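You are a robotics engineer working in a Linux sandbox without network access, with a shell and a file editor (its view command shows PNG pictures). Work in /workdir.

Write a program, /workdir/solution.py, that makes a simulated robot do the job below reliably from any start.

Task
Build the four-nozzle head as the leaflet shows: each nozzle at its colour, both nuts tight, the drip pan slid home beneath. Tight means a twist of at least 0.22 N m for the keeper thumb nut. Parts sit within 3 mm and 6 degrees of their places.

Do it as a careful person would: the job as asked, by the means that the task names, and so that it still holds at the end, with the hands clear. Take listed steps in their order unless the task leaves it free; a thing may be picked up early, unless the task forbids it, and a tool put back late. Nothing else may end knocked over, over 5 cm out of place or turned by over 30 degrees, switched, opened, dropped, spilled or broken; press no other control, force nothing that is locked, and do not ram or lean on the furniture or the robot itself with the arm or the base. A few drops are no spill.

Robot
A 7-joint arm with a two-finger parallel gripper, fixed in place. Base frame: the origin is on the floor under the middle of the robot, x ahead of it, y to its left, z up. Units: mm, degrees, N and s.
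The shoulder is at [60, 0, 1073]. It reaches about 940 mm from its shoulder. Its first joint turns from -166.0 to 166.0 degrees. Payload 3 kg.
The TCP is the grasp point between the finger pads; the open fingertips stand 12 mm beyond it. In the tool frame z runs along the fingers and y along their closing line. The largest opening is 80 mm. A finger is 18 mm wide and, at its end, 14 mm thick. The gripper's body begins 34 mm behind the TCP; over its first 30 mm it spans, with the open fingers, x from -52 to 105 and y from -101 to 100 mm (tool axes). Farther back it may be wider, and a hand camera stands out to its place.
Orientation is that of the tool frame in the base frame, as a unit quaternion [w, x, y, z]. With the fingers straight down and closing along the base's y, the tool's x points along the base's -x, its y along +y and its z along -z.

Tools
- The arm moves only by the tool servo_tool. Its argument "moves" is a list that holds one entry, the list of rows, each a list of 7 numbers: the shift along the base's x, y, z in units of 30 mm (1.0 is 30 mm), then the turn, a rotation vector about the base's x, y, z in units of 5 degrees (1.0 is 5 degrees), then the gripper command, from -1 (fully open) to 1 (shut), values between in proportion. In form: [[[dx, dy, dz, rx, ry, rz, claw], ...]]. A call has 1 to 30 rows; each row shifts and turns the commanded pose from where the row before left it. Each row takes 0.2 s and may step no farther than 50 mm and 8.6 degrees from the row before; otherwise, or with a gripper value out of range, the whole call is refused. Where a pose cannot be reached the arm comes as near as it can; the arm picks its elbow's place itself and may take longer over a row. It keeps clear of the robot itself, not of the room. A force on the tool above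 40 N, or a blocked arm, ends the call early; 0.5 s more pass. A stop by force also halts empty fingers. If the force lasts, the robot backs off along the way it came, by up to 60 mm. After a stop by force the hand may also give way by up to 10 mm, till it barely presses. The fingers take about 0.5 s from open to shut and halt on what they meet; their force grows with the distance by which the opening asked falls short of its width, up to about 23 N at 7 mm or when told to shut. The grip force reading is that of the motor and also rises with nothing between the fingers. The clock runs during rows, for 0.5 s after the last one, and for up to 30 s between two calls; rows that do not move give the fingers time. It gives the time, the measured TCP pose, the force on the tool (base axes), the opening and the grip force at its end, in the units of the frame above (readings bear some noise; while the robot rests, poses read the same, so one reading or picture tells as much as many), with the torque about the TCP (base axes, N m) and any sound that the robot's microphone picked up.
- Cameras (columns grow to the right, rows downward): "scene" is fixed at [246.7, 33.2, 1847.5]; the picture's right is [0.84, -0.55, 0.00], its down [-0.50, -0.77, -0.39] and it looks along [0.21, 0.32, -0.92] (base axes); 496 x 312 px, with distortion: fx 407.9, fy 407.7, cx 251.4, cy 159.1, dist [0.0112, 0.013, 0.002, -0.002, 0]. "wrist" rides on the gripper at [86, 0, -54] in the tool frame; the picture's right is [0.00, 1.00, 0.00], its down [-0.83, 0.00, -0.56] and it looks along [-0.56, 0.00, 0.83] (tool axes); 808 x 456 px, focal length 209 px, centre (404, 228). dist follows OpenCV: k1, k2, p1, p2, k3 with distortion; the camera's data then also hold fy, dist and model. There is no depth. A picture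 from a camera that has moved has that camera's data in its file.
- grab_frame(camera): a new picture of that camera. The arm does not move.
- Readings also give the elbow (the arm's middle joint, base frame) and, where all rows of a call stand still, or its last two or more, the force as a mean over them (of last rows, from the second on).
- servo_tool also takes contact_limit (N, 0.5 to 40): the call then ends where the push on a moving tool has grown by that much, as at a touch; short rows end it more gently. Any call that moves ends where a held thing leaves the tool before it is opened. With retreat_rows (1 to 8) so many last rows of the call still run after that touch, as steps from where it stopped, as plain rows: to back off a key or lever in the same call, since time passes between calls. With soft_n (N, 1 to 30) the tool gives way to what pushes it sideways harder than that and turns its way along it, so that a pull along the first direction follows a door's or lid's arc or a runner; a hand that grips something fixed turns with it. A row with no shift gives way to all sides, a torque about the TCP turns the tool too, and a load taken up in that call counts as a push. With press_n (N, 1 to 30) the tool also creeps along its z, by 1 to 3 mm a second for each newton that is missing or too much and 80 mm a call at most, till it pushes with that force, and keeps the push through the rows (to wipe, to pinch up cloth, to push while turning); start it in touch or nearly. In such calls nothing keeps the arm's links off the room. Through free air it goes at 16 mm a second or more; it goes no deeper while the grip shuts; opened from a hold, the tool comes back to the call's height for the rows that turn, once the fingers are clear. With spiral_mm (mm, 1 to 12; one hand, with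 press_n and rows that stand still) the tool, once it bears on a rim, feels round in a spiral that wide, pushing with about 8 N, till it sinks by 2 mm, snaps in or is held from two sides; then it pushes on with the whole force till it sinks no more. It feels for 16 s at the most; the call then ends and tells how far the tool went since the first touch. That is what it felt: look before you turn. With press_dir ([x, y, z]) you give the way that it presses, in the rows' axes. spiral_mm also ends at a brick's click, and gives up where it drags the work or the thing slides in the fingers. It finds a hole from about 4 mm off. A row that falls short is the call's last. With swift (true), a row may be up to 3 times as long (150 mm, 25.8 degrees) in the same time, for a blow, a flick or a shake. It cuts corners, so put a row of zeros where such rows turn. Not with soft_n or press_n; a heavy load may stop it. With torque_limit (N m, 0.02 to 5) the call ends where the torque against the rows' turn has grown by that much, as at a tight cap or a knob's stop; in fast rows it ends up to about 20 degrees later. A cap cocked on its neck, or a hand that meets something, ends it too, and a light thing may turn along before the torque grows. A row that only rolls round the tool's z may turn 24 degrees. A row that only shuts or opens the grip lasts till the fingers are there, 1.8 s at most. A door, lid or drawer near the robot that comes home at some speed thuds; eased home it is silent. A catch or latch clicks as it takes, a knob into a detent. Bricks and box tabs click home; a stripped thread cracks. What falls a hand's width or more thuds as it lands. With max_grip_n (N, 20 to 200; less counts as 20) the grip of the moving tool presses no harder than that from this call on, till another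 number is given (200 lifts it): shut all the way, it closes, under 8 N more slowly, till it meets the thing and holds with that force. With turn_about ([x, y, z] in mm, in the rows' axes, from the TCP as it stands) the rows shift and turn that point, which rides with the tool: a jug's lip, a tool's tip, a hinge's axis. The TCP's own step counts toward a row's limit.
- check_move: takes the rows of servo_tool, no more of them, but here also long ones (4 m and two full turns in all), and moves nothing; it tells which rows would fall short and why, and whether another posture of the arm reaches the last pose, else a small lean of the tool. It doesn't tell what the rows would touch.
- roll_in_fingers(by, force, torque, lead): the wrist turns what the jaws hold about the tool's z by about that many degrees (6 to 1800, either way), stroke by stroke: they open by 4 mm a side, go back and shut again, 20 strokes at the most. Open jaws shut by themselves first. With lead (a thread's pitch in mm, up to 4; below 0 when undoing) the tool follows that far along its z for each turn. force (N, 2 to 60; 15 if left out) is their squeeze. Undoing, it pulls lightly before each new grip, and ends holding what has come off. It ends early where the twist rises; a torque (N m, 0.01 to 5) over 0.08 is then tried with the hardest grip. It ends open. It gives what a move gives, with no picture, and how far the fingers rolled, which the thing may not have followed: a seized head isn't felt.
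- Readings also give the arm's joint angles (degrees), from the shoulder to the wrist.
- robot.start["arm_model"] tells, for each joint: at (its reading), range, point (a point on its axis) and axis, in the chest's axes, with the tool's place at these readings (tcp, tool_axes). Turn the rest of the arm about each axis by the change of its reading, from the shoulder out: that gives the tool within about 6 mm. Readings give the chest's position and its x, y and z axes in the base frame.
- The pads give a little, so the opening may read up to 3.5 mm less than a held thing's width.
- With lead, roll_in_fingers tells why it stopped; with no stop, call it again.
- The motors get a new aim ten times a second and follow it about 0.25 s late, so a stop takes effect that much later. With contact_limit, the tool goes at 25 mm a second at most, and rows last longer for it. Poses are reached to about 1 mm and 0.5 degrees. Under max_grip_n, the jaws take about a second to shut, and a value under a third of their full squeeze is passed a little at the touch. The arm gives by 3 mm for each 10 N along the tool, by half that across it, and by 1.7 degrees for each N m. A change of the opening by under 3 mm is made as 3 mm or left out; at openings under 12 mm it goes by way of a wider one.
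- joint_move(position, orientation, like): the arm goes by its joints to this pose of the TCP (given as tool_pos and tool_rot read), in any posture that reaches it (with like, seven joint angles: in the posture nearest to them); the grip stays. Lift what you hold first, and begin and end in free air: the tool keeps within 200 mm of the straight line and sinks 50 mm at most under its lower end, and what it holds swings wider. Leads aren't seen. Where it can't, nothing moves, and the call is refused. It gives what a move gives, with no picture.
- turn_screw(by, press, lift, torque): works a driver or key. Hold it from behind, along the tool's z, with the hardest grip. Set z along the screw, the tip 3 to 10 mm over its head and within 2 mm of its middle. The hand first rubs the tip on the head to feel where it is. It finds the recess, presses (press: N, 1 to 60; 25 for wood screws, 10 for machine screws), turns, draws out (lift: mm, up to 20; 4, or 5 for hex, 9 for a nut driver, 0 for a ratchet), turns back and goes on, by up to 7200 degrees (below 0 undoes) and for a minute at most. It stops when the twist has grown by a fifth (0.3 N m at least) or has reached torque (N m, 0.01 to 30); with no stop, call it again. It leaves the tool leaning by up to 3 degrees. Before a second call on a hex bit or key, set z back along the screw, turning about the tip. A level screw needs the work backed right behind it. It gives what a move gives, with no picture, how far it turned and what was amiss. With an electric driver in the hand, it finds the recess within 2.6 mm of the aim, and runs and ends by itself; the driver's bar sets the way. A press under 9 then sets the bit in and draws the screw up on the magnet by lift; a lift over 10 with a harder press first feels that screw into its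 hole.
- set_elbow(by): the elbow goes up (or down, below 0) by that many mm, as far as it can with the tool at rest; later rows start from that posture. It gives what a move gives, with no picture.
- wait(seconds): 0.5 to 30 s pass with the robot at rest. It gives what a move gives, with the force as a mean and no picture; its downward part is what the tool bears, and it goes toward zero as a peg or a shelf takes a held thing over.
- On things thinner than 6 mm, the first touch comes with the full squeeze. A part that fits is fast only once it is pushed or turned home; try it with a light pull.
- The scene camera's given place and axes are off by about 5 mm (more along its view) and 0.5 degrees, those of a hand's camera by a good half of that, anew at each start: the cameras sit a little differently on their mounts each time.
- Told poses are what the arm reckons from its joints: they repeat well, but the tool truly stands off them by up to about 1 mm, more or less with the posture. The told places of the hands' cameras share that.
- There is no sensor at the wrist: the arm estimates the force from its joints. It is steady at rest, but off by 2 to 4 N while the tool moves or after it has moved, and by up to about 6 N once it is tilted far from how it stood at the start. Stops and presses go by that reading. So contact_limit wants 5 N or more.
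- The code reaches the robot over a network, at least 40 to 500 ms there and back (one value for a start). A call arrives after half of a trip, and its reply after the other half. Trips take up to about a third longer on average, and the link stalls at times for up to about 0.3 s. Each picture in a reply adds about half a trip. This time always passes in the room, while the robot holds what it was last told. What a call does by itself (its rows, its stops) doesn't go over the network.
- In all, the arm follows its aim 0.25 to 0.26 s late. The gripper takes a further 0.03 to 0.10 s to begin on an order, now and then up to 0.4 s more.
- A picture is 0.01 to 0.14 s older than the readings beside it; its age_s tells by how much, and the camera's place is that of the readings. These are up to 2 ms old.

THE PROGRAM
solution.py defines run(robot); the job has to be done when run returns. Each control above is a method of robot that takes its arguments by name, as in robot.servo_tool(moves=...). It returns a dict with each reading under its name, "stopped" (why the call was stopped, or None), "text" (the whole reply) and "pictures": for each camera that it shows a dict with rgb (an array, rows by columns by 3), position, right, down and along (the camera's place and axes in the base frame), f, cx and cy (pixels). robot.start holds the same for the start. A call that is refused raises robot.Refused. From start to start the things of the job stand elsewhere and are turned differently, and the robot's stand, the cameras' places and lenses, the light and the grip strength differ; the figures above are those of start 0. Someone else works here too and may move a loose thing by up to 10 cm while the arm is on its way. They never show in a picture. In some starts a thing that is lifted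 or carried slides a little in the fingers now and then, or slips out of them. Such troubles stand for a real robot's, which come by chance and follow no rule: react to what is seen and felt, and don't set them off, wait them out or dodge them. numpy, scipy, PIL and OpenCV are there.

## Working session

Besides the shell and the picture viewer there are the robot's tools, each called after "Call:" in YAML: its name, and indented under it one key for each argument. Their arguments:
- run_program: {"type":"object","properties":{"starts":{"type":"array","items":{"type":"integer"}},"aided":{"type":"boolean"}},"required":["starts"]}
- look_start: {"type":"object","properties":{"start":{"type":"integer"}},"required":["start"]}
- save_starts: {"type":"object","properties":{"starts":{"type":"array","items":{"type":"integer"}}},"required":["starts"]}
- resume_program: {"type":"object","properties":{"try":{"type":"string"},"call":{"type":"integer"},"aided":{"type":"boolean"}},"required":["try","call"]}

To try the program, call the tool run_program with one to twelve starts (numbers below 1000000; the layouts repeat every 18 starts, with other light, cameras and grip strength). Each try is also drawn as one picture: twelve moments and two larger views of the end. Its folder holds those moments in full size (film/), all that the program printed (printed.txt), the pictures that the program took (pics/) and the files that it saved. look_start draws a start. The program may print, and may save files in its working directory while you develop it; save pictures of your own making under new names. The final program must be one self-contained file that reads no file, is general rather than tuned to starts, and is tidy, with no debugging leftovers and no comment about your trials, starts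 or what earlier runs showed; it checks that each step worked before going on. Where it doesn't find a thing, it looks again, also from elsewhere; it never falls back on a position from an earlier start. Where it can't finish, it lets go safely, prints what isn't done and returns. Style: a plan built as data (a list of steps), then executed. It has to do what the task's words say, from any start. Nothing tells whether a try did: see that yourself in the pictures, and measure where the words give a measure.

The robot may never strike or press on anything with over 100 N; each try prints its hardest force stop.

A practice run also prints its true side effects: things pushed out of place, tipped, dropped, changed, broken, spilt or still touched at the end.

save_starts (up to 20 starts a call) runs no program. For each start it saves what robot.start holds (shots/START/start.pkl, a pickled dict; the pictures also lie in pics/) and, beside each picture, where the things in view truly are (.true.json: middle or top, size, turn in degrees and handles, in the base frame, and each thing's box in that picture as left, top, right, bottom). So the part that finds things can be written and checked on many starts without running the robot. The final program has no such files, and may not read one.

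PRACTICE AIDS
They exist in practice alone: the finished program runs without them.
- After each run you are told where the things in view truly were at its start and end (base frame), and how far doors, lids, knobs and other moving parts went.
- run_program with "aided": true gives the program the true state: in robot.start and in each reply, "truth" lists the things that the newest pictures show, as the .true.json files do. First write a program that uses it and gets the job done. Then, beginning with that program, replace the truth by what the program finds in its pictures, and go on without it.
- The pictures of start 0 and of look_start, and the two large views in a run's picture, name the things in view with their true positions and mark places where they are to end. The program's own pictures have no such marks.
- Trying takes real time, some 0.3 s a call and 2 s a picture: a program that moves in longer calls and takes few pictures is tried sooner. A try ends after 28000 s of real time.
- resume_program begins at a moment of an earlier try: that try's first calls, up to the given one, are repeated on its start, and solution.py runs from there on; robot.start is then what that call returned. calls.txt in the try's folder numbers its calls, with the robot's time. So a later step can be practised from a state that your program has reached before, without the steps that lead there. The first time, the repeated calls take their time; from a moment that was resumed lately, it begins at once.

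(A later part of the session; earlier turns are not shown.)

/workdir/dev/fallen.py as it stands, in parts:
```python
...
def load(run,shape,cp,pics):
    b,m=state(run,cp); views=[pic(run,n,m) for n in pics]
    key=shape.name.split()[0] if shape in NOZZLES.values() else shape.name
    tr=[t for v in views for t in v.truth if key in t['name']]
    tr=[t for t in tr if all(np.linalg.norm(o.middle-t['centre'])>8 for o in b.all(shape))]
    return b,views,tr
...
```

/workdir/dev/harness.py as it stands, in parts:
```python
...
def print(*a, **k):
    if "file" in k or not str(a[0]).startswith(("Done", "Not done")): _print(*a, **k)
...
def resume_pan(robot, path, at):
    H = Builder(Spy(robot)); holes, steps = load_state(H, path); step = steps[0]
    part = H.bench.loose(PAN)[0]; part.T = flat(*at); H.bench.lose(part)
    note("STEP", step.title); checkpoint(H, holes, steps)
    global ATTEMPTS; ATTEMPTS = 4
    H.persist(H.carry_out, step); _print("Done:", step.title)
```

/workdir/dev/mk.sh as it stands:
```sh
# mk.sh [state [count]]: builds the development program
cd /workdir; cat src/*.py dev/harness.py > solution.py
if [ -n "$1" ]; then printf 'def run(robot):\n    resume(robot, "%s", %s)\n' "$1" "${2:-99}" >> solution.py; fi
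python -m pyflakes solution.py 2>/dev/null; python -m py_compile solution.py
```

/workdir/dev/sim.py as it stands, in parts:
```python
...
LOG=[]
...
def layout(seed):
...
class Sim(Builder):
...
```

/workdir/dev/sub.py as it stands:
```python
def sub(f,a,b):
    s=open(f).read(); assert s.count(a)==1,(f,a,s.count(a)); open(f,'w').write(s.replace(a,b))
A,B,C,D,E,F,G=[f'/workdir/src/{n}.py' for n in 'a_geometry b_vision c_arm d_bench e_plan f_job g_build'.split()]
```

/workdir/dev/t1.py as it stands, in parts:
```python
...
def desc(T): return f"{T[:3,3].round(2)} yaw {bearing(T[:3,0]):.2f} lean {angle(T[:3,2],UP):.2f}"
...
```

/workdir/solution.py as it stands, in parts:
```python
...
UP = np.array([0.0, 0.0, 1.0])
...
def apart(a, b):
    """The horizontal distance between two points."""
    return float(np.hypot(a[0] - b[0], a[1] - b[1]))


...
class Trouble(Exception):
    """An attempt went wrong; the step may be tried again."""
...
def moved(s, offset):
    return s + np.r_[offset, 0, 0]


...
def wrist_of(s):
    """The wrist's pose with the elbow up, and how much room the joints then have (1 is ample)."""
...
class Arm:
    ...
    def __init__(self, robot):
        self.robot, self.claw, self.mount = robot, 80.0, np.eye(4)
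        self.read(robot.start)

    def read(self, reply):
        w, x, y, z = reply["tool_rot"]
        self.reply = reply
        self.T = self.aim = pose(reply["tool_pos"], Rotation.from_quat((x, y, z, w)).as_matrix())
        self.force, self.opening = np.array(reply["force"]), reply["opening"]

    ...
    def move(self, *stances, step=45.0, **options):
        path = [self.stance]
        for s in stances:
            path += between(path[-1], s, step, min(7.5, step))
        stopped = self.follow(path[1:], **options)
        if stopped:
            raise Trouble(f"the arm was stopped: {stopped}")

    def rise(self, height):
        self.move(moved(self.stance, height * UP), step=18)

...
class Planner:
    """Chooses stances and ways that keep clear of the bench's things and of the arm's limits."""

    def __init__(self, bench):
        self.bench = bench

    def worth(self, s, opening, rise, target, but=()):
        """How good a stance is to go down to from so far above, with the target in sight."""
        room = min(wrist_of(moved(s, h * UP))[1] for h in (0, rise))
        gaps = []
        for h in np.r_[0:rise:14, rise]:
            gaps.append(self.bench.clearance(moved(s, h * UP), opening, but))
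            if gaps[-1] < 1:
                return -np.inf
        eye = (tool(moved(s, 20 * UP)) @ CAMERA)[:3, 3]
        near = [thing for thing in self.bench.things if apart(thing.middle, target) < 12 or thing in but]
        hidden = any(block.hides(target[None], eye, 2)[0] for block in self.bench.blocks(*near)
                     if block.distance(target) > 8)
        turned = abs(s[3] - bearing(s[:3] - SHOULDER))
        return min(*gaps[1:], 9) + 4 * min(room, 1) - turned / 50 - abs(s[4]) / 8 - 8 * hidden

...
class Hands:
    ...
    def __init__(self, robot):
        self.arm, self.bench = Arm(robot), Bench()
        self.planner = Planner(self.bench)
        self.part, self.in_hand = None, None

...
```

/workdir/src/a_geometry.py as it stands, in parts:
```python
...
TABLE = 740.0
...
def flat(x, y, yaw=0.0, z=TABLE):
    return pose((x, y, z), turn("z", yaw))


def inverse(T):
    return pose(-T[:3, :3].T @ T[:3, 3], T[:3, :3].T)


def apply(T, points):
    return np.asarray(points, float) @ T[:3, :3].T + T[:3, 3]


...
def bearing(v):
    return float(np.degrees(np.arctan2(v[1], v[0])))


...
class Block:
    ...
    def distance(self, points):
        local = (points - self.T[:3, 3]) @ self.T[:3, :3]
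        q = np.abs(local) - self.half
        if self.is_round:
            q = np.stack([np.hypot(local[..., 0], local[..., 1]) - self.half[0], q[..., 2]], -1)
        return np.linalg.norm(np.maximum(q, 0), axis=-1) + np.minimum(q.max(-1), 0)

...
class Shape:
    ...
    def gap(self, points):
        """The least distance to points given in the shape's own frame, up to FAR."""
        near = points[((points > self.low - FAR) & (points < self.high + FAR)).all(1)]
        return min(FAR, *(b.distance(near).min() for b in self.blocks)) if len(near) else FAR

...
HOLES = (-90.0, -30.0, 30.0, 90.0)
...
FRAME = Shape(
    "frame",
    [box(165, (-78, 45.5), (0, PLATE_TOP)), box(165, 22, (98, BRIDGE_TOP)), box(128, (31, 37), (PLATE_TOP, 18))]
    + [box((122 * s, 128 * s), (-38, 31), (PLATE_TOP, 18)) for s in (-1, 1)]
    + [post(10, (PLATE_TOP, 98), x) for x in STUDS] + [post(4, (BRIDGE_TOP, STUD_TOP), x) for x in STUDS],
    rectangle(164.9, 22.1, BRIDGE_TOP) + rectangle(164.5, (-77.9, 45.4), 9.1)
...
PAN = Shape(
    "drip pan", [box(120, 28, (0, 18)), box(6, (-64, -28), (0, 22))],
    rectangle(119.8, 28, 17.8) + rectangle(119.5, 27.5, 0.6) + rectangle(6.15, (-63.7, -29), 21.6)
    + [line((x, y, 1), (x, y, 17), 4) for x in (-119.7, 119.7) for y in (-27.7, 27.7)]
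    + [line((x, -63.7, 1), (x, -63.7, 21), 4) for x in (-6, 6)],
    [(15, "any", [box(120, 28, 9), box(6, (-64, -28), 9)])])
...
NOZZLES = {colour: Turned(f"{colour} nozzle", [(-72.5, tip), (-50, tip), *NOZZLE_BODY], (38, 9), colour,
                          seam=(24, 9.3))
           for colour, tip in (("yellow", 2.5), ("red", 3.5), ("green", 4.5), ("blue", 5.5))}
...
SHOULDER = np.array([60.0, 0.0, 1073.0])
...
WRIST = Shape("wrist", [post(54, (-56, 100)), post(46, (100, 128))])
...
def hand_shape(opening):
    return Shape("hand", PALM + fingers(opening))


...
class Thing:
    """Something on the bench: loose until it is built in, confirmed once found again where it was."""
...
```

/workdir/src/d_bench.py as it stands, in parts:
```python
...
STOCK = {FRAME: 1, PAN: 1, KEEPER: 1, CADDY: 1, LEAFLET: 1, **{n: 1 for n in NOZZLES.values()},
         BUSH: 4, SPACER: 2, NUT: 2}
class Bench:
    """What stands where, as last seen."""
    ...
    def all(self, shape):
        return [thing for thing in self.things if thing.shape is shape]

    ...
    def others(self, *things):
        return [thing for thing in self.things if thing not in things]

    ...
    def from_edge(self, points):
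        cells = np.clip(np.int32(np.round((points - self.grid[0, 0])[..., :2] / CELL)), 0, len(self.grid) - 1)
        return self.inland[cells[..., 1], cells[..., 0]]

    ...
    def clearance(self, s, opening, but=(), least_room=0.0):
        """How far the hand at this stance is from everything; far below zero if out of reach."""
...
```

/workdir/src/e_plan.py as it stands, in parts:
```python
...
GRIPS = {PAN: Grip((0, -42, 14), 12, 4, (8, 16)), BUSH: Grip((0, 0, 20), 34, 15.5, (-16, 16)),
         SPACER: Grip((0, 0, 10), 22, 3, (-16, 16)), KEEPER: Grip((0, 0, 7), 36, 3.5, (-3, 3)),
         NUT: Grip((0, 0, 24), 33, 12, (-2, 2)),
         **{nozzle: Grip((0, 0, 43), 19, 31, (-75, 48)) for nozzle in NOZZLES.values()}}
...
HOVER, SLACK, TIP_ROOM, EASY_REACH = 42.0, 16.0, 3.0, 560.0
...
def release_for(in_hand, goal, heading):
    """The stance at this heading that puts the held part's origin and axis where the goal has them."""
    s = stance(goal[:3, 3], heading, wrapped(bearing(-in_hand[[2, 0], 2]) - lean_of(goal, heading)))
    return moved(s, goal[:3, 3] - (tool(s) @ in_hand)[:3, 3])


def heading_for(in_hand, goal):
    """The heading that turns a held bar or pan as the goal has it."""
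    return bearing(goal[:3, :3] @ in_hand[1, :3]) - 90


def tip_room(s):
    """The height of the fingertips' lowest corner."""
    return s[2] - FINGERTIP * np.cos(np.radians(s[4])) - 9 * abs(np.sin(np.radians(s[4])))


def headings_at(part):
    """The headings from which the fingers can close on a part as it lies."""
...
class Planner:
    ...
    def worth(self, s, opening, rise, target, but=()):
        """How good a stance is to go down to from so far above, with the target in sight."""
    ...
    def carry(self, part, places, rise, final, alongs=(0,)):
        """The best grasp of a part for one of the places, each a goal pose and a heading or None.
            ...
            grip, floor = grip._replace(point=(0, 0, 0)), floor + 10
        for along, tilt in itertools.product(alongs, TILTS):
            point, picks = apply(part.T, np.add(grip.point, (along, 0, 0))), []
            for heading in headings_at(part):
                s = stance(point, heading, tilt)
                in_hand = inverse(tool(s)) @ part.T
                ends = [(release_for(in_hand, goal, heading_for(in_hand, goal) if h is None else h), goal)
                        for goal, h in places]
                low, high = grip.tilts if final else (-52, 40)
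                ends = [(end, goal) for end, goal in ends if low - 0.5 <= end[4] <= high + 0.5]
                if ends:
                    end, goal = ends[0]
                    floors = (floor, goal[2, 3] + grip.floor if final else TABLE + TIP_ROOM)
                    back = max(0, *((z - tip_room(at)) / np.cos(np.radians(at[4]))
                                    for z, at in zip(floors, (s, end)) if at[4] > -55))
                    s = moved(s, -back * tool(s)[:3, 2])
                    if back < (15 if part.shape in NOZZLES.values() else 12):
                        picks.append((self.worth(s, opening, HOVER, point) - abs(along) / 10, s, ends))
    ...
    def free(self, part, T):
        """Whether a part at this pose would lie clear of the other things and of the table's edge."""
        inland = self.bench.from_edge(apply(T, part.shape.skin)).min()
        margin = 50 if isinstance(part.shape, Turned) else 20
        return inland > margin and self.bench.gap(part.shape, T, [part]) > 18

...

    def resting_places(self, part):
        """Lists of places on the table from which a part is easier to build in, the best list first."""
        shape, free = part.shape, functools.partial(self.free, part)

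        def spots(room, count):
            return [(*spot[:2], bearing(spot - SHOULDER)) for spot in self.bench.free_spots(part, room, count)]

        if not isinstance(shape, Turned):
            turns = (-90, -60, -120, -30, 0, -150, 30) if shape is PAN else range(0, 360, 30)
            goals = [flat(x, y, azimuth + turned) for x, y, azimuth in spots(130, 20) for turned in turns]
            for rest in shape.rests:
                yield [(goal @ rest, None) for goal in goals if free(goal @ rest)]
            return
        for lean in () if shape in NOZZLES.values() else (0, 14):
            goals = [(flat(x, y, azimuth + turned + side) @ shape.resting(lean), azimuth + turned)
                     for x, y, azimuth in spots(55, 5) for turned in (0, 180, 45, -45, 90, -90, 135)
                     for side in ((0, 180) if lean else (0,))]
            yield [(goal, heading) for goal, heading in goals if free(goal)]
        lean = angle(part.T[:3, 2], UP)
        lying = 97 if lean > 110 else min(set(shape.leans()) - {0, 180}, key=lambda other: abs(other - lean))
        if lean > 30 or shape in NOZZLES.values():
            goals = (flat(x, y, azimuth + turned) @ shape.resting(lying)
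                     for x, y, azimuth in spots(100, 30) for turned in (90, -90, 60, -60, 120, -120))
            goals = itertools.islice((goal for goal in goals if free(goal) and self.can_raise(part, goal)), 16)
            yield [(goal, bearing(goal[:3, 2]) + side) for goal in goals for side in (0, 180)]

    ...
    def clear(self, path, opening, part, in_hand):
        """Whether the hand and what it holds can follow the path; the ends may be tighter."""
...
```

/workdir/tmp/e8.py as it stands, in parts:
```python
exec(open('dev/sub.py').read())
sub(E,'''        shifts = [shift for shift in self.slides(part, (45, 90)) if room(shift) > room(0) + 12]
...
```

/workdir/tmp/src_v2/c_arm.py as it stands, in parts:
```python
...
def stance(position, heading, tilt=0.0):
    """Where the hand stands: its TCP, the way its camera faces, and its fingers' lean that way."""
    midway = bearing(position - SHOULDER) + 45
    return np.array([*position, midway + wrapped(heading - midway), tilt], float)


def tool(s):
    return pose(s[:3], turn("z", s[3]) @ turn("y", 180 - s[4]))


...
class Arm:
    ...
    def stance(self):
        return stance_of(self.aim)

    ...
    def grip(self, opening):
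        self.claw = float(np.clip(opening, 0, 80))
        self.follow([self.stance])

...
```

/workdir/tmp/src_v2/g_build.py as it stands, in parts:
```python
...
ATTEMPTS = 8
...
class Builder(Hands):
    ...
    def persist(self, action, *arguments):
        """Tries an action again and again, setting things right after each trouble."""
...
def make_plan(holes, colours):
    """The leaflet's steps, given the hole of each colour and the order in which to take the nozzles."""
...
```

```bash
cd /workdir && cut -c1-330 runs/044_start3029/log.txt | grep -v picture | head -60
```

```text
STEP slide the drip pan home
  checkpoint 0 cpu 0.04
  #1 17r  t 105.90 [355.9, 280.5, 930.5] F [0.3, -0.2, 0.4] o 79.90 0.10 j [ 12 152  16  39  65]
  #3 14r  t 110.10 [362.7, 238.5, 930.0] F [0.2, -0.6, 0.2] o 79.90 0.00 j [  6 152  -1  46 -15]
  #5 14r  t 114.30 [404.9, 245.4, 930.3] F [0.1, -1.4, 0.6] o 79.90 0.00 j [  0 152 -14  34 -96]
found drip pan 0.59 0.71 [408.44  91.49 759.91] yaw 49.85 lean 176.00
found drip pan 0.58 0.41 [434.51 122.4  759.97] yaw 49.85 lean 176.00
found drip pan 0.49 0.35 [455.43 147.24 759.95] yaw 49.91 lean 176.00
found drip pan 0.39 0.72 [407.07  92.59 741.61] yaw 49.92 lean 4.46
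carry drip pan True -inf None None
carry drip pan False -inf None None
carry drip pan False 8.24 [370.98 123.09 757.98 -40.15  34.  ] -40.34
  #7 30r  t 126.40 [370.9, 123.9, 904.4] F [1.6, 0.3, 0.7] o 41.60 0.00 j [ 32 171 -54  26 119] out of reach, approached as far as the arm can: row 30 (row 30: the arm would meet the robot's body; short by 17.0 mm and 0.0 degrees)
TROUBLE the arm was stopped: out of reach
  #8 1r  t 127.50 [370.9, 123.9, 904.3] F [1.6, 0.2, 0.6] o 51.80 0.00 j [ 32 171 -54  26 119]
  #9 1r  t 128.50 [370.9, 123.9, 904.3] F [1.7, 0.2, 0.5] o 51.80 0.10 j [ 32 171 -54  26 119]
  #10 3r  t 129.90 [370.4, 124.2, 928.6] F [1.6, -0.5, 0.1] o 51.80 0.00 j [ 27 172 -45  29 110]
carry drip pan True -inf None None
carry drip pan False -inf None None
carry drip pan False 8.24 [370.98 123.09 757.98 -40.15  34.  ] -40.34
  #11 6r  t 132.20 [370.1, 123.0, 902.6] F [1.2, -0.8, 0.6] o 41.60 0.20 j [ 32 170 -54  26 119] out of reach, approached as far as the arm can: row 4 (row 4: the arm would meet the robot's body; short by 18.0 mm and 0.0 degrees)
TROUBLE the arm was stopped: out of reach
  #12 1r  t 133.50 [370.4, 123.1, 902.7] F [1.7, -0.2, 0.5] o 51.80 0.00 j [ 32 171 -54  26 119]
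  #13 1r  t 134.50 [371.6, 123.4, 903.8] F [1.6, 0.2, 0.1] o 51.80 0.00 j [ 32 170 -53  26 118]
  #14 3r  t 135.90 [371.2, 123.7, 927.9] F [1.2, 0.5, -0.8] o 51.80 0.00 j [ 28 171 -45  29 110]
carry drip pan True -inf None None
carry drip pan False -inf None None
carry drip pan False 8.24 [370.98 123.09 757.98 -40.15  34.  ] -40.34
  #15 6r  t 138.40 [372.1, 123.9, 902.9] F [1.2, 0.4, -0.7] o 41.60 0.10 j [ 33 170 -53  25 119] out of reach, approached as far as the arm can: row 4 (row 4: the arm would meet the robot's body; short by 17.0 mm and 0.0 degrees)
TROUBLE the arm was stopped: out of reach
  #16 1r  t 139.60 [372.1, 123.9, 903.1] F [1.1, 0.3, -0.7] o 51.80 0.00 j [ 33 170 -53  25 119]
  #17 1r  t 140.70 [372.1, 123.8, 903.1] F [1.0, 0.1, -0.7] o 51.80 0.10 j [ 33 170 -53  25 119]
  #18 3r  t 142.10 [371.9, 123.5, 928.3] F [1.3, -0.2, -0.5] o 51.80 0.00 j [ 28 171 -44  28 110]
carry drip pan True -inf None None
carry drip pan False -inf None None
carry drip pan False 8.24 [370.98 123.09 757.98 -40.15  34.  ] -40.34
  #19 6r  t 144.40 [370.4, 123.0, 902.9] F [1.6, -0.1, 0.3] o 41.60 0.20 j [ 33 171 -53  25 118] out of reach, approached as far as the arm can: row 4 (row 4: the arm would meet the robot's body; short by 17.0 mm and 0.0 degrees)
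TROUBLE the arm was stopped: out of reach
```

```bash
cd /workdir && grep -h "^Trouble" runs/0[2-4]?_start[1-9]???/printed.txt | cut -c1-110 | sed 's/row [0-9]*/row N/' | sort | uniq -c | sort -rn | head -30; grep -l "out of reach\|robot's body" runs/0[2-4]?_start[1-9]???/printed.txt
```

```text
     38 Trouble: the part slipped out of the fingers
     12 Trouble: something on the bench has been moved
      8 Trouble: the thumb nut lies where the fingers can't take it
      8 Trouble: the spacer lies where the fingers can't take it
      7 Trouble: no thumb nut is in sight
      6 Trouble: the keeper bar is not seen in its place
      5 Trouble: the arm was stopped: out of reach
      4 Trouble: the thumb nut has slid too far in the fingers
      3 Trouble: the drip pan is not where it was
      3 Trouble: the drip pan catches on its way in
      2 Trouble: the thumb nut is not tight yet
      2 Trouble: the keeper bar has slid too far in the fingers
      2 Trouble: the keeper bar can't be made out in the fingers
      2 Trouble: the arm was stopped: stopped in row N: the force on the tool passed its limit at 40 N (the readings a
      1 Trouble: the thumb nut is not where it was
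      1 Trouble: the spacer is not where it was
      1 Trouble: the arm was stopped: stopped in row N: the arm was blocked (arm near the robot's body); the commanded
runs/029_start1012/printed.txt
runs/043_start3028/printed.txt
runs/044_start3029/printed.txt
```

```bash
cd /workdir && cat > tmp/e.py <<'E'
exec(open('dev/sub.py').read())
sub(C,'''        self.robot, self.claw, self.mount = robot, 80.0, np.eye(4)
''','''        self.robot, self.claw, self.mount, self.unreached = robot, 80.0, np.eye(4), []
''')
sub(C,'''        if stopped:
            raise Trouble(f"the arm was stopped: {stopped}")
''','''        if stopped:
            if "out of reach" in stopped or "robot's body" in stopped:
                self.unreached.append(stances[-1])
            raise Trouble(f"the arm was stopped: {stopped}")
''')
sub(E,'''    """Chooses stances and ways that keep clear of the bench's things and of the arm's limits."""

    def __init__(self, bench):
        self.bench = bench
''','''    """Chooses stances and ways that keep clear of the bench's things and of the arm's limits.

    unreached lists the stances that the arm failed to get to; after two failures one is given up.
    """

    def __init__(self, bench, unreached=()):
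        self.bench, self.unreached = bench, unreached
''')
sub(E,'''        room = min(wrist_of(moved(s, h * UP))[1] for h in (0, rise))
        gaps = []
''','''        if sum(apart(s, t) < 15 and np.abs(s[3:] - t[3:]).max() < 12 for t in self.unreached) > 1:
            return -np.inf
        room = min(wrist_of(moved(s, h * UP))[1] for h in (0, rise))
        gaps = []
''')
sub(F,'Planner(self.bench)','Planner(self.bench, self.arm.unreached)')
E
python tmp/e.py; sed -i 's/global ATTEMPTS; ATTEMPTS = 4/global ATTEMPTS; ATTEMPTS = 8/' dev/harness.py; sh dev/mk.sh; printf 'def run(robot):\n    try: resume_pan(robot, "043_start3029/state020", (380, 280, 0))\n    except Trouble as t: _print("GAVE UP", t)\n' >> solution.py
```

```text
(no output)
```

Call:
resume_program:
  try: "043_start3029"
  call: 47

```text
start 3029: the program ran to its end; ended at 1362 s after 702 calls; force stops 0; side effects: none; picture: runs/045_start3029/film.png
truly, at the start (base frame, mm): drip pan middle [586.0, 124.0, 751.0], turned 44.0 degrees; guide bush middle [655.0, 418.0, 752.0], turned -173.0 degrees; yellow trial nozzle middle [252.0, 666.0, 812.0], turned -51.0 degrees; guide bush middle [726.0, 84.0, 752.0], turned -64.0 degrees; red trial nozzle middle [189.0, 744.0, 812.0], turned -51.0 degrees; guide bush middle [769.0, 337.0, 752.0], turned -37.0 degrees; green trial nozzle middle [283.0, 627.0, 812.0], turned -51.0 degrees; guide bush middle [581.0, -41.0, 752.0], turned -44.0 degrees; blue trial nozzle middle [221.0, 705.0, 812.0], turned -51.0 degrees; keeper bar middle [157.0, 445.0, 745.0], turned 125.0 degrees; orange spacer middle [432.0, 515.0, 748.0], turned 74.0 degrees; orange spacer middle [582.0, 329.0, 748.0], turned 31.0 degrees; keeper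 thumb nut middle [814.0, 109.0, 752.0], turned 124.0 degrees; keeper thumb nut middle [628.0, 39.0, 752.0], turned -131.0 degrees; nozzle caddy middle [236.0, 685.0, 780.0], turned -51.0 degrees
truly, at the end (base frame, mm): drip pan middle [639.0, 218.0, 750.0], turned 80.0 degrees; guide bush middle [655.0, 418.0, 752.0], turned -173.0 degrees; yellow trial nozzle middle [252.0, 666.0, 812.0], turned -51.0 degrees; guide bush middle [726.0, 84.0, 752.0], turned -64.0 degrees; red trial nozzle middle [189.0, 744.0, 812.0], turned -51.0 degrees; guide bush middle [769.0, 337.0, 752.0], turned -37.0 degrees; green trial nozzle middle [283.0, 627.0, 812.0], turned -51.0 degrees; guide bush middle [581.0, -41.0, 752.0], turned -44.0 degrees; blue trial nozzle middle [221.0, 705.0, 812.0], turned -51.0 degrees; keeper bar middle [157.0, 445.0, 745.0], turned 125.0 degrees; orange spacer middle [432.0, 515.0, 748.0], turned 74.0 degrees; orange spacer middle [582.0, 329.0, 748.0], turned 31.0 degrees; keeper thumb nut middle [814.0, 109.0, 752.0], turned 124.0 degrees; keeper thumb nut middle [628.0, 39.0, 752.0], turned -131.0 degrees; leaflet middle [509.0, 653.0, 873.0], turned -47.0 degrees
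Trouble: the arm was stopped: out of reach
Trouble: the arm was stopped: out of reach
Trouble: the drip pan lies where the fingers can't take it
Trouble: the drip pan lies where the fingers can't take it
Trouble: the drip pan lies where the fingers can't take it
Trouble: the drip pan lies where the fingers can't take it
Trouble: the drip pan lies where the fingers can't take it
Trouble: the drip pan lies where the fingers can't take it
GAVE UP the drip pan lies where the fingers can't take it
```

```bash
cd /workdir && cut -c1-130 runs/045_start3029/log.txt | grep -v "^  #\|^advance\|-inf" | head -70
```

```text
STEP slide the drip pan home
  checkpoint 0 cpu 0.00
found drip pan 0.59 0.72 [408.41  91.42 759.89] yaw 49.87 lean 176.00
found drip pan 0.58 0.41 [435.61 123.71 759.95] yaw 49.84 lean 176.00
found drip pan 0.49 0.36 [457.81 150.   759.94] yaw 49.88 lean 176.00
found drip pan 0.40 0.73 [407.06  92.52 741.51] yaw 49.91 lean 4.34
carry drip pan False 8.24 [370.92 123.02 757.98 -40.13  34.  ] -40.34
TROUBLE the arm was stopped: out of reach
carry drip pan False 8.24 [370.92 123.02 757.98 -40.13  34.  ] -40.34
TROUBLE the arm was stopped: out of reach
carry drip pan False 20.11 [375.63 119.06 755.   -40.13   0.  ] -10.34
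refit drip pan [409.73  90.69 760.03] yaw 50.03 lean 176.00 0.64 139 by [ 1.32 -0.73  0.14]
refit drip pan [409.57  90.61 760.4 ] yaw 49.93 lean 176.00 0.58 234 by [-0.15 -0.08  0.37]
gripped 11.60 [-41.8    0.31  -4.31] [-0.29  0.41 -0.29]
hold [-41.26   0.44  -4.65] [-41.8    0.    -4.31] 0.78 0.61 0.61 97 slide 1.25
found drip pan 1.00 0.87 [656.77 214.59 760.29] yaw 79.59 lean 176.00
found drip pan 0.78 0.81 [655.34 214.85 741.53] yaw 79.57 lean 4.69
found drip pan 0.75 0.41 [650.53 182.44 740.07] yaw 79.60 lean 0.00
found drip pan 0.61 0.53 [666.59 268.72 760.25] yaw 79.60 lean 176.00
carry drip pan False 21.30 [614.6  222.33 755.29 -10.41   0.  ] -10.34
refit drip pan [657.94 214.38 760.36] yaw 79.55 lean 176.00 0.64 138 by [ 1.18 -0.21  0.07]
refit drip pan [657.75 214.33 760.6 ] yaw 79.59 lean 176.00 0.64 228 by [-0.2  -0.05  0.25]
gripped 11.90 [-43.42   0.71  -5.44] [-0.1   0.4  -0.38]
hold [-44.31   0.37  -5.03] [-43.42   0.    -5.43] -0.26 0.63 0.63 94 slide 1.03
found drip pan 1.00 0.83 [656.56 213.53 760.1 ] yaw 79.64 lean 176.00
found drip pan 0.77 0.61 [659.78 232.24 760.18] yaw -100.37 lean 176.95
found drip pan 0.76 0.42 [650.39 182.58 740.04] yaw 79.65 lean 0.00
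found drip pan 0.62 0.40 [647.1  164.68 740.04] yaw 79.65 lean 0.00
carry drip pan False 21.30 [614.38 221.24 755.11 -10.36   0.  ] -10.34
refit drip pan [657.81 213.47 760.21] yaw 79.65 lean 176.00 0.65 135 by [ 1.25 -0.06  0.11]
refit drip pan [657.56 213.39 760.54] yaw 79.66 lean 176.00 0.58 226 by [-0.25 -0.08  0.33]
gripped 11.60 [-43.06   0.56  -5.78] [-0.13  0.29 -0.51]
hold [-43.18   0.43  -6.09] [-43.07   0.    -5.78] -0.24 0.62 0.62 92 slide 0.43
found drip pan 1.00 0.85 [656.75 213.8  760.16] yaw 79.54 lean 176.00
found drip pan 0.77 0.61 [660.92 244.6  741.37] yaw 79.65 lean 4.73
found drip pan 0.76 0.42 [650.44 182.44 740.1 ] yaw 79.50 lean 0.00
found drip pan 0.62 0.54 [646.38 158.01 760.11] yaw 79.54 lean 176.00
carry drip pan False 21.30 [614.59 221.59 755.16 -10.46   0.  ] -10.34
refit drip pan [658.15 213.31 760.22] yaw 79.46 lean 176.00 0.67 138 by [ 1.39 -0.49  0.06]
refit drip pan [658.03 213.51 760.37] yaw 79.42 lean 176.00 0.59 230 by [-0.12  0.2   0.15]
gripped 11.90 [-43.05   1.06  -5.3 ] [-0.2   0.22 -0.25]
hold [-42.9    0.4   -5.57] [-43.05   0.    -5.3 ] 0.15 0.68 0.68 94 slide 0.44
found drip pan 1.00 0.85 [657.57 214.24 760.09] yaw 79.64 lean 176.00
found drip pan 0.77 0.62 [661.72 243.88 740.8 ] yaw 79.68 lean 4.67
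found drip pan 0.75 0.43 [650.62 185.13 759.97] yaw -100.36 lean 176.00
found drip pan 0.61 0.39 [646.2  160.96 759.97] yaw -100.34 lean 176.00
carry drip pan False 21.30 [615.4  221.95 755.1  -10.36   0.  ] -10.34
refit drip pan [658.81 214.06 760.17] yaw 79.57 lean 176.00 0.65 135 by [ 1.24 -0.19  0.07]
refit drip pan [658.58 214.11 760.56] yaw 79.65 lean 176.00 0.64 228 by [-0.23  0.05  0.39]
gripped 11.60 [-42.65   0.21  -5.08] [-0.46  0.24 -0.32]
hold [-43.78   0.4   -4.74] [-42.65   0.    -5.08] -0.51 0.69 0.69 94 slide 1.37
TROUBLE the drip pan lies where the fingers can't take it
found drip pan 1.00 0.86 [656.45 214.31 760.11] yaw 79.41 lean 176.00
found drip pan 0.78 0.62 [660.58 244.12 741.14] yaw 79.39 lean 4.87
found drip pan 0.75 0.42 [650.54 185.29 740.02] yaw 79.39 lean 0.00
found drip pan 0.62 0.54 [647.7  167.98 760.1 ] yaw 79.39 lean 176.00
carry drip pan False 21.29 [614.31 222.19 755.11 -10.59   0.  ] -10.34
refit drip pan [657.78 214.08 760.22] yaw 79.30 lean 176.00 0.65 138 by [ 1.32 -0.23  0.11]
refit drip pan [657.51 214.28 760.49] yaw 79.35 lean 176.00 0.65 231 by [-0.26  0.2   0.27]
gripped 11.90 [-42.49   0.4   -4.87] [-0.33  0.13 -0.38]
hold [-43.05   0.21  -5.  ] [-42.49   0.    -4.87] -0.15 0.61 0.61 94 slide 0.65
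found drip pan 1.00 0.84 [657.66 214.54 760.14] yaw 79.60 lean 176.00
found drip pan 0.78 0.41 [662.95 246.34 740.14] yaw 79.60 lean 0.00
found drip pan 0.75 0.41 [651.36 183.02 740.1 ] yaw 79.58 lean 0.00
found drip pan 0.61 0.36 [667.71 271.89 740.07] yaw 79.59 lean 0.00
carry drip pan False 21.30 [615.49 222.28 755.15 -10.4    0.  ] -10.34
refit drip pan [658.79 214.28 760.2 ] yaw 79.56 lean 176.00 0.66 139 by [ 1.13 -0.26  0.05]
refit drip pan [658.88 214.08 760.31] yaw 79.54 lean 176.00 0.56 233 by [ 0.08 -0.19  0.12]
gripped 11.60 [-42.38  -0.2   -4.87] [-0.48 -0.54 -0.83]
hold [-43.23   0.32  -6.13] [-42.38   0.    -4.87] -3.21 0.61 0.71 92 slide 2.87
```

```bash
cd /workdir && cat > tmp/pan2.py <<'E'
exec(open('/workdir/dev/t1.py').read())
def note(*a): print(*[desc(x) if isinstance(x,np.ndarray) and x.shape==(4,4) else x for x in a])
th,mount,grid,inland=pickle.load(open('runs/043_start3029/state020.pkl','rb'))[:4]
names={s.name:s for s in STOCK}; b=Bench(); b.grid,b.inland=grid,inland
b.things=[Thing(names[k],T,l) for k,T,l in th]; P=Planner(b); pan=b.all(PAN)[0]
pan.T=flat(657,214,79.6+180)@PAN.rests[3]; print(desc(pan.T))
pt=apply(pan.T,GRIPS[PAN].point)
for h in headings_at(pan):
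    for tilt in (34,40,-45,-50):
        s=stance(pt,h,tilt); back=max(0,(TABLE+3-tip_room(s))/np.cos(np.radians(tilt))); s=moved(s,-back*tool(s)[:3,2])
        ih=inverse(tool(s))@pan.T; g=flat(657,214,-70)@PAN.rests[1]; e=release_for(ih,g,heading_for(ih,g))
        print(round(h),tilt,'back',round(back,1),'room',round(wrist_of(s)[1],2),'clear',round(b.clearance(s,28),1),'worth',P.worth(s,28,HOVER,pt),'end',e,P.worth(moved(e,4*UP),22,HOVER,g[:3,3],[pan]))
for places in P.resting_places(pan): print(len(places)); P.carry(pan,places,HOVER,False)
E
python tmp/pan2.py
```

```text
[657. 214. 760.] yaw 79.60 lean 176.00
170 34 back 10.9 room 2.39 clear -3.2 worth -inf end [661.3  215.57 804.56  20.   120.  ] -inf
170 40 back 11.8 room 2.17 clear -9.5 worth -inf end [661.21 215.53 803.08  20.   126.  ] -inf
170 -45 back 12.6 room -0.35 clear -30.0 worth -inf end [662.41 215.97 819.48  20.    41.  ] -inf
170 -50 back 13.4 room -0.67 clear -30.0 worth -inf end [662.73 216.08 820.88  20.    36.  ] 5.662279440534835
350 34 back 10.9 room 0.35 clear -5.8 worth -inf end [662.1  215.86 816.7  200.   -52.  ] -inf
350 40 back 11.8 room -0.03 clear -30.0 worth -inf end [662.2  215.89 818.17 200.   -46.  ] -inf
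350 -45 back 12.6 room 1.42 clear -4.3 worth -inf end [ 661.24  215.54  801.76  200.   -131.  ] -inf
350 -50 back 13.4 room 0.69 clear -5.5 worth -inf end [ 661.38  215.59  800.33  200.   -136.  ] -inf
38
carry drip pan False -inf None None
61
carry drip pan False -inf None None
61
carry drip pan False -inf None None
38
carry drip pan False 21.298250631192367 [614.83 221.74 755.01 -10.4    0.  ] -10.342256904813027
```

```bash
cd /workdir && cat > tmp/e.py <<'E'
exec(open('dev/sub.py').read())
sub(E,'''                low, high = grip.tilts if final else (-52, 40)
''','''                low, high = grip.tilts if final else (-60 if part.shape is PAN else -52, 40)
''')
E
python tmp/e.py; cat > dev/pansim.py <<'E'
import sys
src=open('/workdir/dev/sim.py').read().split("if __name__=='__main__':")[0]; exec(src)
def trial(seed,rest):
    b,rng=layout(-(seed%16)-1); rng=np.random.default_rng(seed); pan=b.all(PAN)[0]; F=b.all(FRAME)[0].T
    for _ in range(500):
        p=pan.T[:3,3]+rng.uniform(0,1)*(apply(F,(0,-130,0))-pan.T[:3,3])+rng.normal(0,60,3)
        T=flat(*p[:2],rng.uniform(0,360))@PAN.rests[rest]
        if b.gap(PAN,T,[pan])>5 and b.from_edge(T[:3,3])>15: break
    pan.T=T; H=Sim(b,rng,0); LOG.clear(); t0=time.process_time(); step=make_plan(dict(zip(NOZZLES,HOLES)),list(NOZZLES))[0]
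    global print,ATTEMPTS; keep=print; print=lambda *a:None; out='ok'; ATTEMPTS=2
    try: H.persist(H.carry_out,step)
    except Trouble as t: out='FAIL '+str(t)[:30]
    print=keep
    print(seed,out,'r %.0f'%apart(T[:3,3],SHOULDER),'picks',H.picks,'tilts',[l.split(']')[0].split()[-1] for l in LOG if l.startswith('carry drip') and 'None' not in l],'cpu %.0f'%(time.process_time()-t0),flush=True)
for seed in range(int(sys.argv[1]),int(sys.argv[2])): trial(seed,int(sys.argv[3]))
E
export OMP_NUM_THREADS=1 OPENBLAS_NUM_THREADS=1; (timeout 500 python dev/pansim.py 0 12 3 > tmp/p0.txt 2>&1 & timeout 500 python dev/pansim.py 12 24 3 > tmp/p1.txt 2>&1; wait); cat tmp/p0.txt tmp/p1.txt | tr -d "'" | cut -c1-120
```

```text
0 ok r 629 picks 4 tilts [34., 40., 8.] cpu 2
1 ok r 289 picks 4 tilts [28., 40., 8.] cpu 2
2 ok r 370 picks 3 tilts [34., 40., 8.] cpu 1
3 ok r 388 picks 3 tilts [34., 40., 8.] cpu 2
4 ok r 520 picks 4 tilts [-8., 34., 40., 8.] cpu 2
5 ok r 482 picks 4 tilts [34., 40., 8.] cpu 2
6 ok r 467 picks 3 tilts [34., 40., 8.] cpu 1
7 FAIL the drip pan lies where the fi r 384 picks 10 tilts [0., 0., 0., 0., 0., 0., 0., 0., 0., 0.] cpu 5
8 ok r 434 picks 4 tilts [-8., 34., 40., 8.] cpu 3
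9 ok r 405 picks 4 tilts [0., 28., 40., 8.] cpu 2
10 FAIL the drip pan lies where the fi r 275 picks 1 tilts [] cpu 1
11 ok r 374 picks 3 tilts [34., 40., 8.] cpu 2
12 FAIL the drip pan lies where the fi r 426 picks 10 tilts [0., 0., 0., 0., 0., 0., 0., 0., 0., 0.] cpu 6
13 ok r 493 picks 4 tilts [34., 40., 8.] cpu 2
14 FAIL the drip pan lies where the fi r 456 picks 10 tilts [0., 0., 0., 0., 0., 0., 0., 0., 0., 0.] cpu 4
15 ok r 541 picks 3 tilts [28., 40., 8.] cpu 2
16 ok r 589 picks 4 tilts [28., 40., 8.] cpu 2
17 FAIL the drip pan lies where the fi r 284 picks 11 tilts [-15., 0., 0., 0., 0., 0., 0., 0., 0., 0.] cpu 6
18 ok r 412 picks 3 tilts [34., 40., 8.] cpu 1
19 ok r 555 picks 3 tilts [34., 40., 8.] cpu 1
20 ok r 536 picks 4 tilts [-8., 34., 40., 8.] cpu 2
21 ok r 603 picks 4 tilts [34., 40., 8.] cpu 2
22 ok r 418 picks 4 tilts [-8., 34., 40., 8.] cpu 2
23 ok r 327 picks 4 tilts [-8., 34., 40., 8.] cpu 2
```

```bash
cd /workdir && cat > tmp/e.py <<'E'
exec(open('dev/sub.py').read())
sub(E,'''    def resting_places(self, part):''','''    def can_roll(self, part, T):
        """Whether the pan, overturned at this pose, leaves the hand room to lean in and roll it back."""
        point = apply(T, GRIPS[PAN].point)
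        s = stance(point + 26 * UP, bearing(T[:3, 0]) - 90, 40)
        return self.worth(s, GRIPS[PAN].width + SLACK, HOVER, point, [part]) > 0

    def resting_places(self, part):''')
sub(E,'''                yield [(goal @ rest, None) for goal in goals if free(goal @ rest)]
''','''                yield [(goal, None) for goal in goals @ rest
                       if free(goal) and (rest[2, 2] > 0.9 or self.can_roll(part, goal))]
''')
E
python tmp/e.py; export OMP_NUM_THREADS=1 OPENBLAS_NUM_THREADS=1; (timeout 500 python dev/pansim.py 0 30 3 > tmp/p0.txt 2>&1 & timeout 500 python dev/pansim.py 30 60 3 > tmp/p1.txt 2>&1; wait); cat tmp/p0.txt tmp/p1.txt | tr -d "'" | cut -c1-120 | grep -v " ok "; cat tmp/p0.txt tmp/p1.txt | grep -c " ok "; timeout 300 python dev/pansim.py 0 20 1 | tr -d "'" | cut -c1-120 | grep -v " ok "
```

```text
10 FAIL the drip pan lies where the fi r 275 picks 1 tilts [] cpu 3
32 FAIL the drip pan lies where the fi r 588 picks 1 tilts [] cpu 3
58
```

```bash
cd /workdir && cat > tmp/e.py <<'E'
exec(open('dev/sub.py').read())
sub(E,'''for goal in goals @ rest
''','''for goal in (level @ rest for level in goals)
''')
E
python tmp/e.py; sed -i 's/global ATTEMPTS; ATTEMPTS = 8/global ATTEMPTS; ATTEMPTS = 3/' dev/harness.py; sh dev/mk.sh; printf 'def run(robot):\n    try: resume_pan(robot, "043_start3029/state020", (380, 280, 0))\n    except Trouble as t: _print("GAVE UP", t)\n' >> solution.py
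```

```text
(no output)
```

Call:
resume_program:
  try: "043_start3029"
  call: 47

```text
start 3029: the program ran to its end; ended at 326 s after 121 calls; force stops 0; side effects: none; picture: runs/046_start3029/film.png
truly, at the start (base frame, mm): drip pan middle [586.0, 124.0, 751.0], turned 44.0 degrees; guide bush middle [655.0, 418.0, 752.0], turned -173.0 degrees; yellow trial nozzle middle [252.0, 666.0, 812.0], turned -51.0 degrees; guide bush middle [726.0, 84.0, 752.0], turned -64.0 degrees; red trial nozzle middle [189.0, 744.0, 812.0], turned -51.0 degrees; guide bush middle [769.0, 337.0, 752.0], turned -37.0 degrees; green trial nozzle middle [283.0, 627.0, 812.0], turned -51.0 degrees; guide bush middle [581.0, -41.0, 752.0], turned -44.0 degrees; blue trial nozzle middle [221.0, 705.0, 812.0], turned -51.0 degrees; keeper bar middle [157.0, 445.0, 745.0], turned 125.0 degrees; orange spacer middle [432.0, 515.0, 748.0], turned 74.0 degrees; orange spacer middle [582.0, 329.0, 748.0], turned 31.0 degrees; keeper thumb nut middle [814.0, 109.0, 752.0], turned 124.0 degrees; keeper thumb nut middle [628.0, 39.0, 752.0], turned -131.0 degrees; nozzle caddy middle [236.0, 685.0, 780.0], turned -51.0 degrees
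truly, at the end (base frame, mm): drip pan middle [645.0, 227.0, 786.0], turned 50.0 degrees; guide bush middle [655.0, 418.0, 752.0], turned -173.0 degrees; yellow trial nozzle middle [252.0, 666.0, 812.0], turned -51.0 degrees; guide bush middle [726.0, 84.0, 752.0], turned -64.0 degrees; red trial nozzle middle [189.0, 744.0, 812.0], turned -51.0 degrees; guide bush middle [769.0, 337.0, 752.0], turned -37.0 degrees; green trial nozzle middle [283.0, 627.0, 812.0], turned -51.0 degrees; guide bush middle [581.0, -41.0, 752.0], turned -44.0 degrees; blue trial nozzle middle [221.0, 705.0, 812.0], turned -51.0 degrees; keeper bar middle [157.0, 445.0, 745.0], turned 125.0 degrees; orange spacer middle [432.0, 515.0, 748.0], turned 74.0 degrees; orange spacer middle [582.0, 329.0, 748.0], turned 31.0 degrees; keeper thumb nut middle [814.0, 109.0, 752.0], turned 124.0 degrees; keeper thumb nut middle [628.0, 39.0, 752.0], turned -131.0 degrees; rework bin middle [1076.0, 313.0, 777.0], turned -47.0 degrees; leaflet middle [509.0, 653.0, 873.0], turned -47.0 degrees
Trouble: the arm was stopped: out of reach
Trouble: the arm was stopped: out of reach
Trouble: the drip pan lies where the fingers can't take it
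GAVE UP the drip pan lies where the fingers can't take it
```

```bash
cd /workdir && cut -c1-130 runs/046_start3029/log.txt | grep -v "^  #\|^advance\|-inf" | tail -n +7 | head -60
```

```text
carry drip pan False 8.36 [370.99 123.03 757.98 -40.14  34.  ] -40.34
TROUBLE the arm was stopped: out of reach
carry drip pan False 8.36 [370.99 123.03 757.98 -40.14  34.  ] -40.34
TROUBLE the arm was stopped: out of reach
carry drip pan False 19.36 [375.67 119.09 755.   -40.14   0.  ] -66.31
refit drip pan [409.29  90.58 760.  ] yaw 49.97 lean 176.00 0.65 138 by [ 0.85 -0.87  0.04]
refit drip pan [409.17  90.58 760.19] yaw 49.80 lean 176.00 0.61 230 by [-0.12 -0.    0.19]
gripped 11.60 [-42.75   0.28  -5.07] [ 0.    0.21 -0.04]
hold [-42.55   0.42  -5.23] [-42.75   0.    -5.07] 0.24 0.81 0.81 95 slide 0.43
found drip pan 1.00 0.82 [730.12 -73.77 760.01] yaw 23.66 lean 176.00
found drip pan 0.76 0.46 [762.41 -58.68 740.12] yaw 23.67 lean 0.00
found drip pan 0.74 0.46 [697.14 -87.29 740.08] yaw 23.67 lean 0.00
found drip pan 0.61 0.42 [785.96 -48.34 740.11] yaw 23.68 lean 0.00
carry drip pan False 11.14 [710.47 -28.92 758.   -66.34  34.  ] -40.34
refit drip pan [730.51 -75.21 760.15] yaw 23.40 lean 176.00 0.72 162 by [ 0.39 -1.45  0.14]
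refit drip pan [730.04 -74.76 760.48] yaw 23.20 lean 176.00 0.62 256 by [-0.47  0.46  0.33]
gripped 11.60 [-40.91   0.37  25.17] [ 0.31  0.2  -0.25]
hold [-36.29   0.12  22.95] [-40.91   0.    25.17] 2.28 0.43 0.77 132 slide 5.86
found drip pan 0.66 0.87 [661.36 211.15 768.22] yaw 49.66 lean 90.00
found drip pan 0.59 0.60 [647.12 194.44 768.25] yaw 49.65 lean 90.00
found drip pan 0.55 0.60 [680.84 234.12 768.24] yaw 49.66 lean 90.00
carry drip pan False 22.19 [650.69 220.22 810.22 -40.34   0.  ] -40.34
refit drip pan [661.39 210.68 769.01] yaw 49.69 lean 91.54 0.81 166 by [ 0.03 -0.47  0.79]
refit drip pan [661.53 210.79 768.91] yaw 49.65 lean 91.41 0.73 315 by [ 0.14  0.11 -0.1 ]
gripped 11.60 [-13.23  -0.28  41.98] [ 0.15  0.31 -0.26]
hold [-15.37   0.16  42.96] [-13.23   0.    41.98] -2.85 0.51 0.60 147 slide 2.84
found drip pan 0.65 0.84 [656.8  217.06 768.22] yaw 49.67 lean 90.00
found drip pan 0.57 0.59 [641.8  199.41 768.24] yaw 49.67 lean 90.00
found drip pan 0.55 0.57 [676.1  239.85 768.27] yaw 49.71 lean 90.00
carry drip pan False 22.17 [646.13 226.12 810.22 -40.33   0.  ] -40.34
refit drip pan [656.7  216.91 768.47] yaw 49.68 lean 90.81 0.78 166 by [-0.11 -0.15  0.25]
refit drip pan [656.74 216.95 769.34] yaw 49.64 lean 92.10 0.55 315 by [0.04 0.04 0.86]
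gripped 11.60 [-13.63   0.18  41.71] [-0.24  0.33 -0.55]
hold [-13.9    0.12  42.58] [-13.63   0.    41.71] -0.30 0.59 0.59 145 slide 0.99
found drip pan 0.66 0.86 [658.68 215.09 768.04] yaw 49.76 lean 90.00
found drip pan 0.58 0.61 [644.9  198.83 768.07] yaw 49.75 lean 90.00
found drip pan 0.56 0.57 [678.92 239.04 768.09] yaw 49.79 lean 90.00
carry drip pan False 22.18 [647.99 224.13 810.04 -40.24   0.  ] -40.34
refit drip pan [658.9  215.06 768.55] yaw 49.72 lean 90.90 0.88 166 by [ 0.22 -0.02  0.51]
refit drip pan [658.95 215.21 768.95] yaw 49.70 lean 91.13 0.72 312 by [0.05 0.15 0.4 ]
gripped 11.60 [-13.93  -0.07  41.52] [-0.29  0.19 -0.16]
hold [-18.48   0.18  42.7 ] [-13.93   0.    41.51] -5.45 0.58 0.71 147 slide 5.70
TROUBLE the drip pan lies where the fingers can't take it
```

```bash
cd /workdir && cat > tmp/pan3.py <<'E'
exec(open('/workdir/tmp/pan2.py').read().split("pan.T=flat")[0])
for yaw in (49.66,):
  pan.T=flat(661.4,211.2,yaw)@PAN.rests[1]; print(desc(pan.T),bearing(pan.T[:3,2]))
  pt=apply(pan.T,GRIPS[PAN].point)
  for h in headings_at(pan):
    for tilt in (34,40,-50):
        s=stance(pt,h,tilt)
        ih=inverse(tool(s))@pan.T; g=flat(657,214,yaw); e=release_for(ih,g,heading_for(ih,g))
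        back=max(0,(TABLE+3-tip_room(e))/np.cos(np.radians(e[4])))*(e[4]>-55); s=moved(s,-back*tool(s)[:3,2]);ih=inverse(tool(s))@pan.T; e=release_for(ih,g,heading_for(ih,g))
        print(round(h),tilt,'back',round(back,1),'room',[round(wrist_of(moved(s,z*UP))[1],2) for z in (0,42)],'clear',[round(b.clearance(moved(s,z*UP),28),1) for z in (0,14,28,42)],'end',e,P.worth(moved(e,4*UP),22,HOVER,g[:3,3],[pan]))
  for places in P.resting_places(pan): print(len(places)); P.carry(pan,places,HOVER,False)
E
python tmp/pan3.py; grep -n "picture" runs/046_start3029/log.txt | awk '{print $2}' | tr '\n' ' '
```

```text
[661.4 211.2 768. ] yaw 49.66 lean 90.00 139.66000000000003
140 34 back 18.3 room [np.float64(3.64), np.float64(3.64)] clear [np.float64(8.0), np.float64(8.0), np.float64(10.1), np.float64(21.7)] end [700.59 176.98 743.75 139.66 124.  ] -inf
140 40 back 18.4 room [np.float64(3.07), np.float64(3.17)] clear [np.float64(8.0), np.float64(8.0), np.float64(9.5), np.float64(20.7)] end [699.75 177.69 742.18 139.66 130.  ] -inf
140 -50 back 5.2 room [np.float64(1.43), np.float64(1.62)] clear [np.float64(-13.8), np.float64(-13.3), np.float64(-6.3), np.float64(2.4)] end [691.56 184.65 757.98 139.66  40.  ] -inf
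320 34 back 0.0 room [np.float64(1.87), np.float64(2.01)] clear [np.float64(-1.0), np.float64(8.0), np.float64(8.0), np.float64(9.4)] end [689.01 186.81 754.   -40.34 -56.  ] -inf
320 40 back 5.6 room [np.float64(1.72), np.float64(1.91)] clear [np.float64(-3.9), np.float64(8.0), np.float64(8.0), np.float64(12.3)] end [692.29 184.03 757.61 -40.34 -50.  ] 3.8126013736582465
320 -50 back 0.0 room [np.float64(2.37), np.float64(2.57)] clear [np.float64(-0.6), np.float64(8.0), np.float64(8.0), np.float64(9.6)] end [ 689.01  186.81  754.    -40.34 -140.  ] -inf
41
carry drip pan False -inf None None
43
carry drip pan False 22.18712413731491 [650.73 220.26 810.   -40.34   0.  ] -40.34225690481307
55
carry drip pan False 23.17135908544143 [650.73 220.26 810.   -40.34   0.  ] 49.65774309518693
15
carry drip pan False 11.648049727091403 [657.25 214.72 817.18 -40.34 -50.  ] 78.29898946829981
#2 #4 #6 #16 #20 #24 #32 #34 #36 #38 #42 #46 #54 #56 #58 #60 #64 #68 #77 #79 #81 #83 #87 #91 #100 #102 #104 #106 #109 #113 
```

```bash
cd /workdir && cat > tmp/pan4.py <<'E'
exec(open('/workdir/tmp/pan2.py').read().split("pan.T=flat")[0])
pan.T=flat(661.4,211.2,49.66)@PAN.rests[1]; pt=apply(pan.T,GRIPS[PAN].point)
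s=stance(pt,319.66,40); s=moved(s,-5.6*tool(s)[:3,2]); T=tool(s); hand=hand_shape(28)
for t in b.things:
    g=b.gap(hand,T,b.others(t)); w=b.gap(WRIST,wrist_of(s)[0],b.others(t))
    if min(g,w)<20: print(t.shape.name,round(g,1),round(w,1),[round(k.distance(apply(inverse(T)@t.T,t.shape.skin)).min()) for k in hand.blocks])
print(apply(T,hand.skin)[:,2].min()-TABLE)
E
python tmp/pan4.py
```

```text
frame 21.3 -3.9 [89, 54, 115, 22, 27, 40, 36, 94, 25, 131, 125, 110, 136, 132, 120]
drip pan 3.3 30.0 [18, 34, 36, 62, 90, 84, 84, 81, 144, 4, 16, 20, 4, 16, 20]
46.85916341372558
```

```bash
cd /workdir && cat > tmp/e.py <<'E'
exec(open('dev/sub.py').read())
sub(E,'''        s = stance(point + 26 * UP, bearing(T[:3, 0]) - 90, 40)
''','''        s = stance(np.r_[point[:2], max(point[2] - 8, TABLE + 35)], bearing(T[:3, 0]) - 90, 40)
''')
E
python tmp/e.py; sh dev/mk.sh; printf 'def run(robot):\n    try: resume_pan(robot, "043_start3029/state020", (380, 280, 0))\n    except Trouble as t: _print("GAVE UP", t)\n' >> solution.py;  export OMP_NUM_THREADS=1 OPENBLAS_NUM_THREADS=1; (timeout 500 python dev/pansim.py 0 40 3 > tmp/p0.txt 2>&1 & timeout 500 python dev/pansim.py 40 80 3 > tmp/p1.txt 2>&1; wait); cat tmp/p0.txt tmp/p1.txt | tr -d "'" | cut -c1-120 | grep -v " ok "; cat tmp/p0.txt tmp/p1.txt | grep -c " ok "
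```

```text
10 FAIL the drip pan lies where the fi r 275 picks 1 tilts [] cpu 3
32 FAIL the drip pan lies where the fi r 588 picks 1 tilts [] cpu 3
78
```

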